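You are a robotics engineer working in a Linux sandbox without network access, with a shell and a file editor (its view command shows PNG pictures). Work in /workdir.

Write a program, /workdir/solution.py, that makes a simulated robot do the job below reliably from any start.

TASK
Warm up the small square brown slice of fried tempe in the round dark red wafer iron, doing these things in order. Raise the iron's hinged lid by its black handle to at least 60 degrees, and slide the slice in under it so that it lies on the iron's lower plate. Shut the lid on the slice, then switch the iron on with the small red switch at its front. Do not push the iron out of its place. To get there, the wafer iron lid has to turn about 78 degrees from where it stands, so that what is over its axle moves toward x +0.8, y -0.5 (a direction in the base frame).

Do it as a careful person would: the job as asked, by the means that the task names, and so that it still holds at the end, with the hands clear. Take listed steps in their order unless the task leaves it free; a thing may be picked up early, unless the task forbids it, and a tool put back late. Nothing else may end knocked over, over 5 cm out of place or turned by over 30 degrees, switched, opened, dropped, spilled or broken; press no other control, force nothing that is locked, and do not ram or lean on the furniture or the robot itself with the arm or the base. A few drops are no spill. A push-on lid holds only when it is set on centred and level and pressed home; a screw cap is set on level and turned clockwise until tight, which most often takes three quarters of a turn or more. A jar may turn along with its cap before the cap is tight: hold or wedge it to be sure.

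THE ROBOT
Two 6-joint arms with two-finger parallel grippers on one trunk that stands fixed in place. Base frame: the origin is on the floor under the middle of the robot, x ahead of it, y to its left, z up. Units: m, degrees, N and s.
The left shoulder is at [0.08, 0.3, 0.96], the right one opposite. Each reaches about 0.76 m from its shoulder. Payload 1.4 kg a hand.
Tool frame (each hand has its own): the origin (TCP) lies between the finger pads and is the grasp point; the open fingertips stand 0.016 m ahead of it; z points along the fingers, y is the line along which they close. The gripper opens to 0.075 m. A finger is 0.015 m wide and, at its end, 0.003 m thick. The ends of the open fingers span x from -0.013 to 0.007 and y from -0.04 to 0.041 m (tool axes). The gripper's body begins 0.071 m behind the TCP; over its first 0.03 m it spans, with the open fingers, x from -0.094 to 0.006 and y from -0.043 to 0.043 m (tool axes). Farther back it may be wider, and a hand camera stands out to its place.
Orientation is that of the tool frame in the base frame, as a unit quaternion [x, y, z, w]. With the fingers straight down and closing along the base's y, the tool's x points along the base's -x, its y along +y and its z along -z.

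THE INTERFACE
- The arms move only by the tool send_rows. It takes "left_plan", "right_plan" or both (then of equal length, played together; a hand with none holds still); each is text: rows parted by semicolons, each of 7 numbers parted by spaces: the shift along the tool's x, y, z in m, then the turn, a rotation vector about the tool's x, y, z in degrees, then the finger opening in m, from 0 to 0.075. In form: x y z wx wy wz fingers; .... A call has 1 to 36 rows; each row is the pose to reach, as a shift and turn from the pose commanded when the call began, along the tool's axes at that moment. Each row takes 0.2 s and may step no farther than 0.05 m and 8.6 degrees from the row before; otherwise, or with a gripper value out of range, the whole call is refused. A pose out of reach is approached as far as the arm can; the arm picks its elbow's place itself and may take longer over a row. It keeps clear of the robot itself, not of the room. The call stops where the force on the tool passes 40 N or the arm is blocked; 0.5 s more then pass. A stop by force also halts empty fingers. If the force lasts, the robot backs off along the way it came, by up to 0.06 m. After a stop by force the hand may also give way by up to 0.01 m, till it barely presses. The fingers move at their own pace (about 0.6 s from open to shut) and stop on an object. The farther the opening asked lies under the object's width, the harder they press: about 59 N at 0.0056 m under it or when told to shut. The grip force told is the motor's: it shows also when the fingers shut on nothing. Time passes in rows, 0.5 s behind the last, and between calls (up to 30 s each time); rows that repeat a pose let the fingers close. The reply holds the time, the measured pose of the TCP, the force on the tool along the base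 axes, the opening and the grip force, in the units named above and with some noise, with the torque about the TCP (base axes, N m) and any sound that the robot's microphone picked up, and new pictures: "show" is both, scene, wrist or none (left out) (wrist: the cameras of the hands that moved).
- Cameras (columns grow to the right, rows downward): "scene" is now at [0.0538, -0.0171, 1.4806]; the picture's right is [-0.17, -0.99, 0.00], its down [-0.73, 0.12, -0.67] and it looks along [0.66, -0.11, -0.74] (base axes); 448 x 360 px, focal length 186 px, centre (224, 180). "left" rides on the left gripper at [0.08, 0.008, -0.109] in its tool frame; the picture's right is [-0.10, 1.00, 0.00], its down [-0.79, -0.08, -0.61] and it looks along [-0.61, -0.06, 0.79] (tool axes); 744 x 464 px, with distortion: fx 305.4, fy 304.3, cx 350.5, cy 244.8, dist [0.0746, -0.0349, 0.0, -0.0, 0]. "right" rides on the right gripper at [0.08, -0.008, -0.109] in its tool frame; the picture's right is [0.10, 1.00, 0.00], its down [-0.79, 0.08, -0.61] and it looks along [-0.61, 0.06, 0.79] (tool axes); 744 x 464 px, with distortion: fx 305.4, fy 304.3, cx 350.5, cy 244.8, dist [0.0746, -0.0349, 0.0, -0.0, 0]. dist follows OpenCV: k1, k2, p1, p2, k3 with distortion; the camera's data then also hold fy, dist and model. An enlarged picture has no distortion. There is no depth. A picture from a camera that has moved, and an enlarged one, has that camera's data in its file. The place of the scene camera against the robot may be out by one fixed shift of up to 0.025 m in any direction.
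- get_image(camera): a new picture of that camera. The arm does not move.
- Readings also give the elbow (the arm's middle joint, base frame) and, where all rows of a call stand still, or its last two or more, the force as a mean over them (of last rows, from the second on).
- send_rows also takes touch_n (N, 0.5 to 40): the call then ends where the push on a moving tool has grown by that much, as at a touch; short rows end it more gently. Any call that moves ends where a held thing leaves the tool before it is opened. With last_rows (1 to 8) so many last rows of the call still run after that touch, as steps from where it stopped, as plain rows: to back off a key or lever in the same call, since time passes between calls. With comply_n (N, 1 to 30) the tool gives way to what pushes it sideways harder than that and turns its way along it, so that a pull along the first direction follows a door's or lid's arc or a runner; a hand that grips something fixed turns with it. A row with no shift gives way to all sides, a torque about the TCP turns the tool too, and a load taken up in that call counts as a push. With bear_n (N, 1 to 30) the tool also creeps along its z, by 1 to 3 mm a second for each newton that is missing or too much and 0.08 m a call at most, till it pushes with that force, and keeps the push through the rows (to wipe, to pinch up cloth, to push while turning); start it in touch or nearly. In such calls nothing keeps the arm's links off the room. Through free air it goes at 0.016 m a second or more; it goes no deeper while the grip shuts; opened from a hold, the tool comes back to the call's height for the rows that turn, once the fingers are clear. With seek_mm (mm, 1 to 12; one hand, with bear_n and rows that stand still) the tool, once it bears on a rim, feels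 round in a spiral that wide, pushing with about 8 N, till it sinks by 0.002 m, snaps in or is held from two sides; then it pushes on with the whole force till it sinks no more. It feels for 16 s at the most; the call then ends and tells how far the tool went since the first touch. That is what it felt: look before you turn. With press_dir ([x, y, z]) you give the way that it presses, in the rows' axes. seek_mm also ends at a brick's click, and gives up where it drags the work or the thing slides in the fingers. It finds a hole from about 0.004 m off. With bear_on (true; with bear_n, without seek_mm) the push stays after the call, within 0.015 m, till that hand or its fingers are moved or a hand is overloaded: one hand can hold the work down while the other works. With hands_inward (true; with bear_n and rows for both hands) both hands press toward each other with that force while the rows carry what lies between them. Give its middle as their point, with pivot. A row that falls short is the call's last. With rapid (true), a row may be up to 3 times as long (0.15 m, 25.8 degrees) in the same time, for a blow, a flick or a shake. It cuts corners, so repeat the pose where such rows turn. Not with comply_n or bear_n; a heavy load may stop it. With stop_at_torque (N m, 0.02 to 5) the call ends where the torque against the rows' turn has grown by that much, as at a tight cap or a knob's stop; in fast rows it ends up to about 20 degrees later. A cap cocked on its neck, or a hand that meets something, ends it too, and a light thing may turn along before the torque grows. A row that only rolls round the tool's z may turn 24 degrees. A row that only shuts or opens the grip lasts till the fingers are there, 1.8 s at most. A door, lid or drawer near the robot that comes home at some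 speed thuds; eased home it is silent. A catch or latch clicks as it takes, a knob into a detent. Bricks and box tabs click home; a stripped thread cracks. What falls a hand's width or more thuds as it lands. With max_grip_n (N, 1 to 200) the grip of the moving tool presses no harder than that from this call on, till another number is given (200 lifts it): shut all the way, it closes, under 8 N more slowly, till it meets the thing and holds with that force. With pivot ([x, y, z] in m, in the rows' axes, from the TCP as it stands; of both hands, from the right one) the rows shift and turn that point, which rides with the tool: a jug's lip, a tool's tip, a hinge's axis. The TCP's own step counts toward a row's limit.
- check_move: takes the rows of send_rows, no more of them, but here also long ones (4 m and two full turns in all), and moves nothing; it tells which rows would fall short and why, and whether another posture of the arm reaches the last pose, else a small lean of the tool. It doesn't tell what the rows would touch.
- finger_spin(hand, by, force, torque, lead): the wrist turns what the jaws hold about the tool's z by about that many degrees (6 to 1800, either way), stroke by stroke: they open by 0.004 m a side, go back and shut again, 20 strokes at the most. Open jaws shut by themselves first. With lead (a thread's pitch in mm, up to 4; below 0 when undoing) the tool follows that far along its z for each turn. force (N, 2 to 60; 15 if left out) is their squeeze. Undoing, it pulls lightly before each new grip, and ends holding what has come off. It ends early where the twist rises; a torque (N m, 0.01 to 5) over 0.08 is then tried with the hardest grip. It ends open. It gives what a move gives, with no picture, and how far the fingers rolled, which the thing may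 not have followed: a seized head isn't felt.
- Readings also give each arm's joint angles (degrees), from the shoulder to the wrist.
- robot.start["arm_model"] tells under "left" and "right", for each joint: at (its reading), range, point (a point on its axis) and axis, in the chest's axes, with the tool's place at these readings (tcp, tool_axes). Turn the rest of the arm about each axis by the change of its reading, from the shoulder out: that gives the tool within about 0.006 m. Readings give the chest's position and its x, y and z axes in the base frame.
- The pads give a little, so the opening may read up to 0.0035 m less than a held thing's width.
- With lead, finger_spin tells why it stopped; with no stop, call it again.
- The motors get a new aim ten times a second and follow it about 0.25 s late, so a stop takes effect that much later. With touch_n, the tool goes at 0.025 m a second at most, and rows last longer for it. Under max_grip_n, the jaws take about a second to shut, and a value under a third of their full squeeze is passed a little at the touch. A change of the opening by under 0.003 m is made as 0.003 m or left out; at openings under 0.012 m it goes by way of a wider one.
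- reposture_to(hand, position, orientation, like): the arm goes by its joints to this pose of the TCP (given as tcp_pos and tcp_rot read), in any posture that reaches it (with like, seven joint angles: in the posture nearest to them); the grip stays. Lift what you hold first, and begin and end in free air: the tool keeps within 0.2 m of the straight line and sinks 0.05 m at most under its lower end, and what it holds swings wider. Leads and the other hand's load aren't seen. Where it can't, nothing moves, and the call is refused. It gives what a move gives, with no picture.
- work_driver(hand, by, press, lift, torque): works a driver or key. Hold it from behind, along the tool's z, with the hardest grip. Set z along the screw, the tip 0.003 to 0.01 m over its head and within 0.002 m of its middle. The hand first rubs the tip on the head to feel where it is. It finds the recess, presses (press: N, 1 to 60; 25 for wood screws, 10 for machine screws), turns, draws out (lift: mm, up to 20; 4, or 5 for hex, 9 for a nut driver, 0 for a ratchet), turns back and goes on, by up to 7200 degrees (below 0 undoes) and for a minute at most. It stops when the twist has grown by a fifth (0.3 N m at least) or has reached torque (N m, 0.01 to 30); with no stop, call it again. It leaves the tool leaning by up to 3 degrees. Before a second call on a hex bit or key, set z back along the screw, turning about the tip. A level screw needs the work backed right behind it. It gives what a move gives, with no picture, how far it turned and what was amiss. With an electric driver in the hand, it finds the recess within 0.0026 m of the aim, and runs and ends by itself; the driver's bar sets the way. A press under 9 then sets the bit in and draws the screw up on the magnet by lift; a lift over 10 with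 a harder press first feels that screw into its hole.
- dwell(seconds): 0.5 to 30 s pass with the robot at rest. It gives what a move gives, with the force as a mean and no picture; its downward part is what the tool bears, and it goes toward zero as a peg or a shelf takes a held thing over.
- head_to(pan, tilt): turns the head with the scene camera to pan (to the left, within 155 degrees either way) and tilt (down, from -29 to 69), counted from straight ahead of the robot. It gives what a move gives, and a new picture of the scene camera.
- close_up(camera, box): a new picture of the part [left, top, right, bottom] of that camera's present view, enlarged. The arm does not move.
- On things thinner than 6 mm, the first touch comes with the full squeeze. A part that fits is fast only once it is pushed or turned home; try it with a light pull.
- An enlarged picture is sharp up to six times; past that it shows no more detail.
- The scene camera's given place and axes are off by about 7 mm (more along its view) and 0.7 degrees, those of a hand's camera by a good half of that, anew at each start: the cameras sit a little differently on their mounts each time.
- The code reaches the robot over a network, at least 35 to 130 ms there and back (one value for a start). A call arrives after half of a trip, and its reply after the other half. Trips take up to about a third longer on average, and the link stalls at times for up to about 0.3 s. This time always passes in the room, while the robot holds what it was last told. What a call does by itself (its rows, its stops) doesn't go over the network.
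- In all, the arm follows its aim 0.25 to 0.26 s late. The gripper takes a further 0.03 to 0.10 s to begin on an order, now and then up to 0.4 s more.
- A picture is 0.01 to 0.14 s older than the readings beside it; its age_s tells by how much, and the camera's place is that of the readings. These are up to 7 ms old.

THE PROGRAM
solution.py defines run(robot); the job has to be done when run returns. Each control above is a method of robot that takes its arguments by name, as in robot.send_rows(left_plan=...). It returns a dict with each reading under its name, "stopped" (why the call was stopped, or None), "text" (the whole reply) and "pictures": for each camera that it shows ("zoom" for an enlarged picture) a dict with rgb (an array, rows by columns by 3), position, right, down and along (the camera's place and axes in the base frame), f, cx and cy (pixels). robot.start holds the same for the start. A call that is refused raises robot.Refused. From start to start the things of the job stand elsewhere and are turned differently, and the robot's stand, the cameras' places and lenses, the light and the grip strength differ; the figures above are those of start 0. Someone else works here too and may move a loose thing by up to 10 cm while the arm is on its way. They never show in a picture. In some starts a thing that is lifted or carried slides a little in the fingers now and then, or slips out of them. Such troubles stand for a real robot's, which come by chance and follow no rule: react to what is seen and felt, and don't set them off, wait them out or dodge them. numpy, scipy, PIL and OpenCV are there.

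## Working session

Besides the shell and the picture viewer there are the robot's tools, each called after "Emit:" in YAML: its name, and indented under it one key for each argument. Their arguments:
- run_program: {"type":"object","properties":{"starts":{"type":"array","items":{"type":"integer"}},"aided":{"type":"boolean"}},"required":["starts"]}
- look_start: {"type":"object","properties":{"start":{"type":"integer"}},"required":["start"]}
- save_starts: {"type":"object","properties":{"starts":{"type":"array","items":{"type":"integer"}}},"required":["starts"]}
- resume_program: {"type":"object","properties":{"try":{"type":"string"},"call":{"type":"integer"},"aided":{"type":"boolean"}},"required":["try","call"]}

Start 0 reads:
t: 0.0
left_tcp_pos: [0.3077, 0.2979, 0.8849]
left_tcp_rot: [0.005, 1.0, -0.003, 0.005]
left_ft_force: [1.1, 0.0, -0.5]
left_wrist_torque: [-0.01, 0.01, -0.01]
left_opening: 0.075
left_gripper_force: 0.1
left_joint angles: [0.3, 7.8, 0.0, 118.3, 53.3, 89.7, -0.3]
left_elbow: [0.116, 0.2999, 1.2221]
right_tcp_pos: [0.3056, -0.3018, 0.8843]
right_tcp_rot: [-0.001, 1.0, -0.004, 0.001]
right_ft_force: [0.2, 0.8, -0.3]
right_wrist_torque: [0.02, 0.0, 0.01]
right_opening: 0.075
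right_gripper_force: 0.0
right_joint angles: [-0.1, 7.9, 0.0, 118.4, 53.5, 90.4, -0.2]
right_elbow: [0.116, -0.2999, 1.2209]
chest position: [0.0, -0.0, 0.9601]
chest axes: [[1.0, 0.0, 0.0], [0.0, 1.0, 0.0], [0.0, 0.0, 1.0]]
head pan, tilt: [-9.7, 47.8]
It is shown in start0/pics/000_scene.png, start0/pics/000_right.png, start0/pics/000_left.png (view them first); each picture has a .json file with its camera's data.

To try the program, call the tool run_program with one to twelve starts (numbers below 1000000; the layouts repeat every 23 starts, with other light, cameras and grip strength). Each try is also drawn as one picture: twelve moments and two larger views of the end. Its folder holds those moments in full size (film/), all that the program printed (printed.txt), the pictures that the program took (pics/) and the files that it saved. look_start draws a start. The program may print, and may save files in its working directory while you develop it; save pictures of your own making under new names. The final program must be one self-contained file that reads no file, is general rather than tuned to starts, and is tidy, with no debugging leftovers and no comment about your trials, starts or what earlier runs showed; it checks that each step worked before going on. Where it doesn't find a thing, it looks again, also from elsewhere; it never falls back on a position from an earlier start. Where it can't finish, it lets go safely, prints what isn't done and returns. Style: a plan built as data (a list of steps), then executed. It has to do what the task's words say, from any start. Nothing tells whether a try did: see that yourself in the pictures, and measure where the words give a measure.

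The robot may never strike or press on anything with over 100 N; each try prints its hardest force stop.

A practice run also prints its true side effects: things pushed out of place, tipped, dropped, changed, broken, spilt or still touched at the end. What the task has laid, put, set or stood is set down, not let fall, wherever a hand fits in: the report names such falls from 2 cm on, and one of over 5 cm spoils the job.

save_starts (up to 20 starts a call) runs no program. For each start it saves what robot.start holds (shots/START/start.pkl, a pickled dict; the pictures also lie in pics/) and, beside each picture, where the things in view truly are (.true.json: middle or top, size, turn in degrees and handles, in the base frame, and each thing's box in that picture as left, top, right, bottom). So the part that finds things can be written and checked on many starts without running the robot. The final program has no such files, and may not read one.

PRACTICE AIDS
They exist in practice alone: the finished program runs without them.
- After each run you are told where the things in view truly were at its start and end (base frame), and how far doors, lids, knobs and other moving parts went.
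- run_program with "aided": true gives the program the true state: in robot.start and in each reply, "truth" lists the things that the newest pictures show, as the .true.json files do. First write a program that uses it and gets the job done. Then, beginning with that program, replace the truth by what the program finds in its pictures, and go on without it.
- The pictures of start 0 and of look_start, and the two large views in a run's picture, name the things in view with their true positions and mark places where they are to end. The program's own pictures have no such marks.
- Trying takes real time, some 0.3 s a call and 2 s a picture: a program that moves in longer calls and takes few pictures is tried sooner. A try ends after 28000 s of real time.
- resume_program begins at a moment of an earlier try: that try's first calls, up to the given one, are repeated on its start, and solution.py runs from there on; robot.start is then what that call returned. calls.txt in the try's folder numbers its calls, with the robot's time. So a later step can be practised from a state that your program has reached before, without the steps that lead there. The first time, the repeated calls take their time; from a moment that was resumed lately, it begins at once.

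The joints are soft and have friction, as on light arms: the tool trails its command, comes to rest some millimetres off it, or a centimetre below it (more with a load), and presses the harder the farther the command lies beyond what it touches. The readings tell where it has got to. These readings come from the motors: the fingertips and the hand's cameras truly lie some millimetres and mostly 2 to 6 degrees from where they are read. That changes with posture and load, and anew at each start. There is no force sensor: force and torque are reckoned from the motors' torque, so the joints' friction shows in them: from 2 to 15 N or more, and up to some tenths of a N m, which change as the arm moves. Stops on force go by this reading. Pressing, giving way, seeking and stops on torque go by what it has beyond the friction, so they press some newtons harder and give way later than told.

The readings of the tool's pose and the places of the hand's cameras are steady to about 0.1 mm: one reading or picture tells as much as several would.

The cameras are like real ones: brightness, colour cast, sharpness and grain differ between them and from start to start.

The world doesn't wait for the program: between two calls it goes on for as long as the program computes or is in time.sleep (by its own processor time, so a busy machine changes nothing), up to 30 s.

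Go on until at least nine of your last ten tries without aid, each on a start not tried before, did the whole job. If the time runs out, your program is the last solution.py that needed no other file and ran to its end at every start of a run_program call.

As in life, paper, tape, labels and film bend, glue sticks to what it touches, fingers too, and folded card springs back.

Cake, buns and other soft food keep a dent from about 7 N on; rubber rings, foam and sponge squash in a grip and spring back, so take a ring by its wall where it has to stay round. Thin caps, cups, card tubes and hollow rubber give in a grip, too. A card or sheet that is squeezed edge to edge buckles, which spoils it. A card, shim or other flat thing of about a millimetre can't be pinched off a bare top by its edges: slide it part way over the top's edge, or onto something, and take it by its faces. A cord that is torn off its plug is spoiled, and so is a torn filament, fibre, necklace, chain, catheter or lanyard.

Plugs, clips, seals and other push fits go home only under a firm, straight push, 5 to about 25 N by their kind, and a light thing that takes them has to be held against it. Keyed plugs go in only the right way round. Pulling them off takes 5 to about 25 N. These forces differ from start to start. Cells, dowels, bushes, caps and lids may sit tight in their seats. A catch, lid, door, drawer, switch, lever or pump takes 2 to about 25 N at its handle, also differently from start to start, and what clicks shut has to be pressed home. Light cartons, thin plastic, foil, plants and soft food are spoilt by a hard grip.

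```bash
cd /workdir && ls -laR . | head -50 && cat start0/pics/*.json && nproc && free -g && python3 -c "import sys,numpy,scipy,cv2,PIL;print(sys.version,numpy.__version__,scipy.__version__,cv2.__version__,PIL.__version__)"
```

```text
.:
total 16
drwxr-xr-x  4 agent agent 4096 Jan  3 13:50 .
drwxr-xr-x 22 root  root  4096 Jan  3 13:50 ..
drwxr-xr-x  2 agent agent 4096 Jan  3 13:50 pics
drwxr-xr-x  3 agent agent 4096 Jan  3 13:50 start0

./pics:
total 8
drwxr-xr-x 2 agent agent 4096 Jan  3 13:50 .
drwxr-xr-x 4 agent agent 4096 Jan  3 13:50 ..

./start0:
total 12
drwxr-xr-x 3 agent agent 4096 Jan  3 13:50 .
drwxr-xr-x 4 agent agent 4096 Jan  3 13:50 ..
drwxr-xr-x 2 agent agent 4096 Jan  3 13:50 pics

./start0/pics:
total 1168
drwxr-xr-x 2 agent agent   4096 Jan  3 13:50 .
drwxr-xr-x 3 agent agent   4096 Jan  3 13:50 ..
-rw-r--r-- 1 agent agent    271 Jan  1  1970 000_left.json
-rw-r--r-- 1 agent agent 446242 Jan  1  1970 000_left.png
-rw-r--r-- 1 agent agent    273 Jan  1  1970 000_right.json
-rw-r--r-- 1 agent agent 485301 Jan  1  1970 000_right.png
-rw-r--r-- 1 agent agent    199 Jan  1  1970 000_scene.json
-rw-r--r-- 1 agent agent 240384 Jan  1  1970 000_scene.png
{"position": [0.2274, 0.3071, 0.994], "right": [0.108, 0.9942, -0.0044], "down": [0.7794, -0.0819, 0.6211], "along": [0.6171, -0.0705, -0.7837], "f": 305.4, "cx": 350.5, "cy": 244.8, "fy": 304.3, "dist": [0.0746, -0.0349, 0.0, -0.0, 0], "model": "radial", "age_s": 0.045}{"position": [0.2249, -0.3084, 0.9929], "right": [-0.0986, 0.9951, -0.0062], "down": [0.7862, 0.0818, 0.6126], "along": [0.6101, 0.0555, -0.7903], "f": 305.4, "cx": 350.5, "cy": 244.8, "fy": 304.3, "dist": [0.0746, -0.0349, 0.0, -0.0, 0], "model": "radial", "age_s": 0.041}{"position": [0.0538, -0.0171, 1.4806], "right": [-0.1685, -0.9857, 0.0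], "down": [-0.7299, 0.1247, -0.6721], "along": [0.6624, -0.1132, -0.7405], "f": 186.2, "cx": 224.0, "cy": 180.0, "age_s": 0.02}2
               total        used        free      shared  buff/cache   available
Mem:               3           0           3           0           0           3
Swap:              0           0           0
3.13.15 (main, Aug  5 2026, 12:25:43) [GCC 15.3.0] 2.3.5 1.16.1 4.12.0 12.3.0
```

View /workdir/start0/pics/000_scene.png

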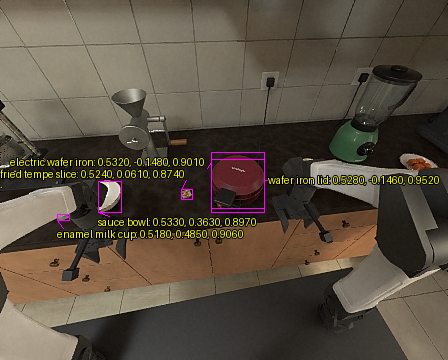

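View /workdir/start0/pics/000_right.png

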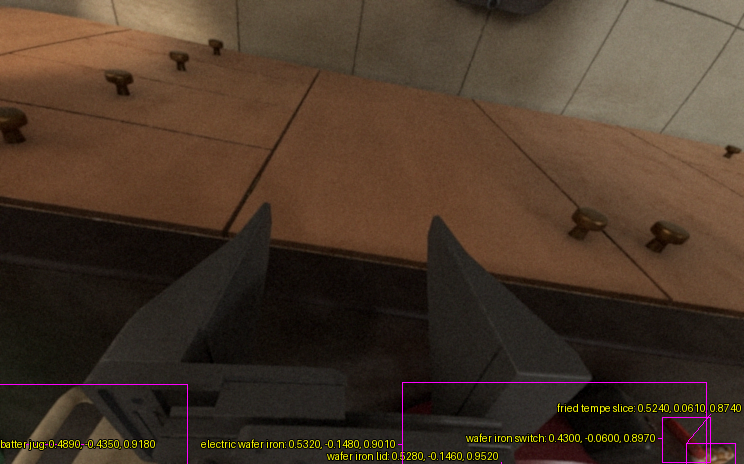

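View /workdir/start0/pics/000_left.png

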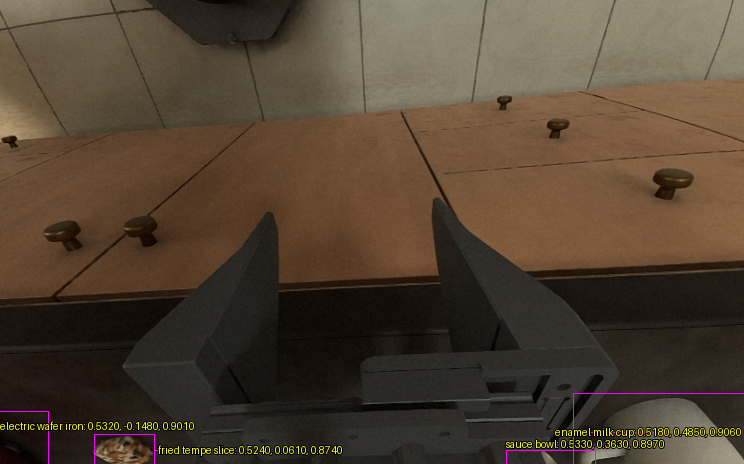

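Emit:
save_starts:
  starts: [0,1,2,3,4,5,6,7,8,9,10,11]

```text
shots/0: start.pkl, pics/000_scene.true.json, pics/000_right.true.json, pics/000_left.true.json
shots/1: start.pkl, pics/000_scene.true.json, pics/000_right.true.json, pics/000_left.true.json
shots/2: start.pkl, pics/000_scene.true.json, pics/000_right.true.json, pics/000_left.true.json
shots/3: start.pkl, pics/000_scene.true.json, pics/000_right.true.json, pics/000_left.true.json
shots/4: start.pkl, pics/000_scene.true.json, pics/000_right.true.json, pics/000_left.true.json
shots/5: start.pkl, pics/000_scene.true.json, pics/000_right.true.json, pics/000_left.true.json
shots/6: start.pkl, pics/000_scene.true.json, pics/000_right.true.json, pics/000_left.true.json
shots/7: start.pkl, pics/000_scene.true.json, pics/000_right.true.json, pics/000_left.true.json
shots/8: start.pkl, pics/000_scene.true.json, pics/000_right.true.json, pics/000_left.true.json
shots/9: start.pkl, pics/000_scene.true.json, pics/000_right.true.json, pics/000_left.true.json
shots/10: start.pkl, pics/000_scene.true.json, pics/000_right.true.json, pics/000_left.true.json
shots/11: start.pkl, pics/000_scene.true.json, pics/000_right.true.json, pics/000_left.true.json
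```

```bash
cd /workdir && ls -R shots/0 && cat shots/0/pics/*.true.json && python3 -c "
import pickle
s=pickle.load(open('shots/0/start.pkl','rb'))
for k,v in s.items():
    if k=='pictures':
        for c,p in v.items(): print(c,{a:(b if a!='rgb' else b.shape) for a,b in p.items()})
    else: print(k,repr(v))
"
```

```text
shots/0:
pics
start.pkl

shots/0/pics:
000_left.json
000_left.png
000_left.true.json
000_right.json
000_right.png
000_right.true.json
000_scene.json
000_scene.png
000_scene.true.json
{"time_s": 0.0, "things": [{"name": "wafer iron lid", "centre": [0.528, -0.146, 0.952], "handles": [[0.412, -0.072, 0.954]], "moves": "turns", "axis": [0.54, 0.84, 0.0], "pivot": [0.625, -0.208, 0.942], "now": -0.0, "shut_open": [0.0, 100.0]}, {"name": "fried tempe slice", "centre": [0.524, 0.061, 0.874], "size": [0.037, 0.034, 0.012], "yaw": -76.0, "tilt": 0, "foot_top_z": [0.868, 0.88], "box": [94, 434, 154, 467]}, {"name": "wafer iron switch", "centre": [0.43, -0.06, 0.897], "moves": "turns", "axis": [0.54, 0.84, 0.0], "pivot": [0.432, -0.061, 0.898], "now": -12.0, "shut_open": [-12.0, 12.0]}, {"name": "batter jug", "centre": [0.489, -0.435, 0.918], "size": [0.121, 0.084, 0.1], "yaw": -152.0, "tilt": 0, "foot_top_z": [0.868, 0.968]}, {"name": "sauce bowl", "centre": [0.533, 0.363, 0.897], "size": [0.14, 0.133, 0.057], "yaw": -92.0, "tilt": 0, "foot_top_z": [0.868, 0.925], "box": [506, 450, 595, 509]}, {"name": "electric wafer iron", "centre": [0.532, -0.148, 0.901], "size": [0.208, 0.253, 0.067], "yaw": -122.0, "tilt": 0, "foot_top_z": [0.868, 0.935], "box": [-62, 411, 48, 507]}, {"name": "enamel milk cup", "centre": [0.518, 0.485, 0.906], "size": [0.111, 0.074, 0.075], "yaw": -92.0, "tilt": 0, "foot_top_z": [0.868, 0.943], "box": [573, 393, 765, 509]}]}{"time_s": 0.0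, "things": [{"name": "wafer iron lid", "centre": [0.528, -0.146, 0.952], "handles": [[0.412, -0.072, 0.954]], "moves": "turns", "axis": [0.54, 0.84, 0.0], "pivot": [0.625, -0.208, 0.942], "now": -0.0, "shut_open": [0.0, 100.0], "box": [505, 507, 580, 509]}, {"name": "fried tempe slice", "centre": [0.524, 0.061, 0.874], "size": [0.037, 0.034, 0.012], "yaw": -76.0, "tilt": 0, "foot_top_z": [0.868, 0.88], "box": [686, 443, 735, 471]}, {"name": "wafer iron switch", "centre": [0.43, -0.06, 0.897], "moves": "turns", "axis": [0.54, 0.84, 0.0], "pivot": [0.432, -0.061, 0.898], "now": -12.0, "shut_open": [-12.0, 12.0], "box": [662, 417, 710, 462]}, {"name": "batter jug", "centre": [0.489, -0.435, 0.918], "size": [0.121, 0.084, 0.1], "yaw": -152.0, "tilt": 0, "foot_top_z": [0.868, 0.968], "box": [-6, 384, 187, 509]}, {"name": "sauce bowl", "centre": [0.533, 0.363, 0.897], "size": [0.14, 0.133, 0.057], "yaw": -92.0, "tilt": 0, "foot_top_z": [0.868, 0.925]}, {"name": "electric wafer iron", "centre": [0.532, -0.148, 0.901], "size": [0.208, 0.253, 0.067], "yaw": -122.0, "tilt": 0, "foot_top_z": [0.868, 0.935], "box": [402, 382, 706, 508]}, {"name": "enamel milk cup", "centre": [0.518, 0.485, 0.906], "size": [0.111, 0.074, 0.075], "yaw": -92.0, "tilt": 0, "foot_top_z": [0.868, 0.943]}]}{"time_s": 0.0, "things": [{"name": "wafer iron lid", "centre": [0.528, -0.146, 0.952], "handles": [[0.412, -0.072, 0.954]], "moves": "turns", "axis": [0.54, 0.84, 0.0], "pivot": [0.625, -0.208, 0.942], "now": -0.0, "shut_open": [0.0, 100.0], "box": [211, 152, 264, 208]}, {"name": "fried tempe slice", "centre": [0.524, 0.061, 0.874], "size": [0.037, 0.034, 0.012], "yaw": -76.0, "tilt": 0, "foot_top_z": [0.868, 0.88], "box": [181, 189, 192, 199]}, {"name": "wafer iron switch", "centre": [0.43, -0.06, 0.897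], "moves": "turns", "axis": [0.54, 0.84, 0.0], "pivot": [0.432, -0.061, 0.898], "now": -12.0, "shut_open": [-12.0, 12.0]}, {"name": "batter jug", "centre": [0.489, -0.435, 0.918], "size": [0.121, 0.084, 0.1], "yaw": -152.0, "tilt": 0, "foot_top_z": [0.868, 0.968]}, {"name": "sauce bowl", "centre": [0.533, 0.363, 0.897], "size": [0.14, 0.133, 0.057], "yaw": -92.0, "tilt": 0, "foot_top_z": [0.868, 0.925], "box": [98, 181, 121, 212]}, {"name": "electric wafer iron", "centre": [0.532, -0.148, 0.901], "size": [0.208, 0.253, 0.067], "yaw": -122.0, "tilt": 0, "foot_top_z": [0.868, 0.935], "box": [211, 159, 264, 212]}, {"name": "enamel milk cup", "centre": [0.518, 0.485, 0.906], "size": [0.111, 0.074, 0.075], "yaw": -92.0, "tilt": 0, "foot_top_z": [0.868, 0.943], "box": [57, 214, 69, 220]}]}stopped None
text 't: 0.0\nleft_tcp_pos: [0.3077, 0.2979, 0.8849]\nleft_tcp_rot: [0.005, 1.0, -0.003, 0.005]\nleft_ft_force: [1.1, 0.0, -0.5]\nleft_wrist_torque: [-0.01, 0.01, -0.01]\nleft_opening: 0.075\nleft_gripper_force: 0.1\nleft_joint angles: [0.3, 7.8, 0.0, 118.3, 53.3, 89.7, -0.3]\nleft_elbow: [0.116, 0.2999, 1.2221]\nright_tcp_pos: [0.3056, -0.3018, 0.8843]\nright_tcp_rot: [-0.001, 1.0, -0.004, 0.001]\nright_ft_force: [0.2, 0.8, -0.3]\nright_wrist_torque: [0.02, 0.0, 0.01]\nright_opening: 0.075\nright_gripper_force: 0.0\nright_joint angles: [-0.1, 7.9, 0.0, 118.4, 53.5, 90.4, -0.2]\nright_elbow: [0.116, -0.2999, 1.2209]\nchest position: [0.0, -0.0, 0.9601]\nchest axes: [[1.0, 0.0, 0.0], [0.0, 1.0, 0.0], [0.0, 0.0, 1.0]]\nhead pan, tilt: [-9.7, 47.8]'
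t 0.0
left_tcp_pos [0.3077, 0.2979, 0.8849]
left_tcp_rot [0.005, 1.0, -0.003, 0.005]
left_ft_force [1.1, 0.0, -0.5]
left_wrist_torque [-0.01, 0.01, -0.01]
left_opening 0.075
left_gripper_force 0.1
left_joint angles [0.3, 7.8, 0.0, 118.3, 53.3, 89.7, -0.3]
left_elbow [0.116, 0.2999, 1.2221]
right_tcp_pos [0.3056, -0.3018, 0.8843]
right_tcp_rot [-0.001, 1.0, -0.004, 0.001]
right_ft_force [0.2, 0.8, -0.3]
right_wrist_torque [0.02, 0.0, 0.01]
right_opening 0.075
right_gripper_force 0.0
right_joint angles [-0.1, 7.9, 0.0, 118.4, 53.5, 90.4, -0.2]
right_elbow [0.116, -0.2999, 1.2209]
chest position [0.0, -0.0, 0.9601]
chest axes [[1.0, 0.0, 0.0], [0.0, 1.0, 0.0], [0.0, 0.0, 1.0]]
head pan, tilt [-9.7, 47.8]
scene {'position': array([ 0.0538, -0.0171,  1.4806]), 'right': array([-0.1685, -0.9857,  0.    ]), 'down': array([-0.7299,  0.1247, -0.6721]), 'along': array([ 0.6624, -0.1132, -0.7405]), 'f': 186.2, 'cx': 224.0, 'cy': 180.0, 'age_s': 0.02, 'rgb': (360, 448, 3)}
right {'position': array([ 0.2249, -0.3084,  0.9929]), 'right': array([-0.0986,  0.9951, -0.0062]), 'down': array([0.7862, 0.0818, 0.6126]), 'along': array([ 0.6101,  0.0555, -0.7903]), 'f': 305.4, 'cx': 350.5, 'cy': 244.8, 'fy': 304.3, 'dist': array([ 0.0746, -0.0349,  0.    , -0.    ,  0.    ]), 'model': 'radial', 'age_s': 0.041, 'rgb': (464, 744, 3)}
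left {'position': array([0.2274, 0.3071, 0.994 ]), 'right': array([ 0.108 ,  0.9942, -0.0044]), 'down': array([ 0.7794, -0.0819,  0.6211]), 'along': array([ 0.6171, -0.0705, -0.7837]), 'f': 305.4, 'cx': 350.5, 'cy': 244.8, 'fy': 304.3, 'dist': array([ 0.0746, -0.0349,  0.    , -0.    ,  0.    ]), 'model': 'radial', 'age_s': 0.045, 'rgb': (464, 744, 3)}
arm_model {'left': {'at': [0.33, 7.79, 0.0, 118.27, 53.3, 89.66, -0.26], 'range': [[-148.0, 173.0], [-88.0, 118.0], [0.0, 0.0], [2.0, 175.0], [-88.0, 88.0], [2.0, 178.0], [-118.0, 118.0]], 'point': [[0.06, 0.3, -0.0409], [0.08, 0.2999, 0.0], [0.08, 0.2999, 0.0], [0.1158, 0.2997, 0.2616], [0.3491, 0.2983, 0.1659], [0.3895, 0.2981, 0.0923], [0.3504, 0.2981, 0.0566]], 'axis': [[0.0, 0.0, -1.0], [0.0058, 1.0, 0.0], [0.0, 0.0, 0.0], [0.0058, 1.0, 0.0], [0.0058, 1.0, 0.0], [0.9999, -0.0058, 0.0112], [-0.0111, 0.0061, 0.9999]], 'slides': [False, False, False, False, False, False, False], 'tcp': [0.3078, 0.2978, -0.0749], 'tool_axes': [[-0.9999, 0.0103, -0.0112], [0.0104, 0.9999, -0.0059], [0.0111, -0.0061, -0.9999]]}, 'right': {'at': [-0.09, 7.93, 0.0, 118.44, 53.53, 90.37, -0.17], 'range': [[-148.0, 173.0], [-88.0, 118.0], [0.0, 0.0], [2.0, 175.0], [-88.0, 88.0], [2.0, 178.0], [-118.0, 118.0]], 'point': [[0.06, -0.3, -0.0409], [0.08, -0.3, 0.0], [0.08, -0.3, 0.0], [0.1164, -0.3001, 0.2615], [0.3493, -0.3004, 0.1645], [0.3889, -0.3005, 0.0906], [0.3495, -0.3007, 0.0552]], 'axis': [[0.0, 0.0, 1.0], [0.0016, 1.0, 0.0], [0.0, 0.0, 0.0], [0.0016, 1.0, 0.0], [0.0016, 1.0, 0.0], [-1.0, 0.0016, -0.0017], [0.0017, -0.0065, -1.0]], 'slides': [False, False, False, False, False, False, False], 'tcp': [0.3057, -0.3016, -0.0759], 'tool_axes': [[-1.0, -0.0014, -0.0017], [-0.0014, 1.0, -0.0065], [0.0017, -0.0065, -1.0]]}}
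```

Emit:
save_starts:
  starts: [12,13,14,15,16,17,18,19,20,21,22]

```text
shots/12: start.pkl, pics/000_scene.true.json, pics/000_right.true.json, pics/000_left.true.json
shots/13: start.pkl, pics/000_scene.true.json, pics/000_right.true.json, pics/000_left.true.json
shots/14: start.pkl, pics/000_scene.true.json, pics/000_right.true.json, pics/000_left.true.json
shots/15: start.pkl, pics/000_scene.true.json, pics/000_right.true.json, pics/000_left.true.json
shots/16: start.pkl, pics/000_scene.true.json, pics/000_right.true.json, pics/000_left.true.json
shots/17: start.pkl, pics/000_scene.true.json, pics/000_right.true.json, pics/000_left.true.json
shots/18: start.pkl, pics/000_scene.true.json, pics/000_right.true.json, pics/000_left.true.json
shots/19: start.pkl, pics/000_scene.true.json, pics/000_right.true.json, pics/000_left.true.json
shots/20: start.pkl, pics/000_scene.true.json, pics/000_right.true.json, pics/000_left.true.json
shots/21: start.pkl, pics/000_scene.true.json, pics/000_right.true.json, pics/000_left.true.json
shots/22: start.pkl, pics/000_scene.true.json, pics/000_right.true.json, pics/000_left.true.json
```

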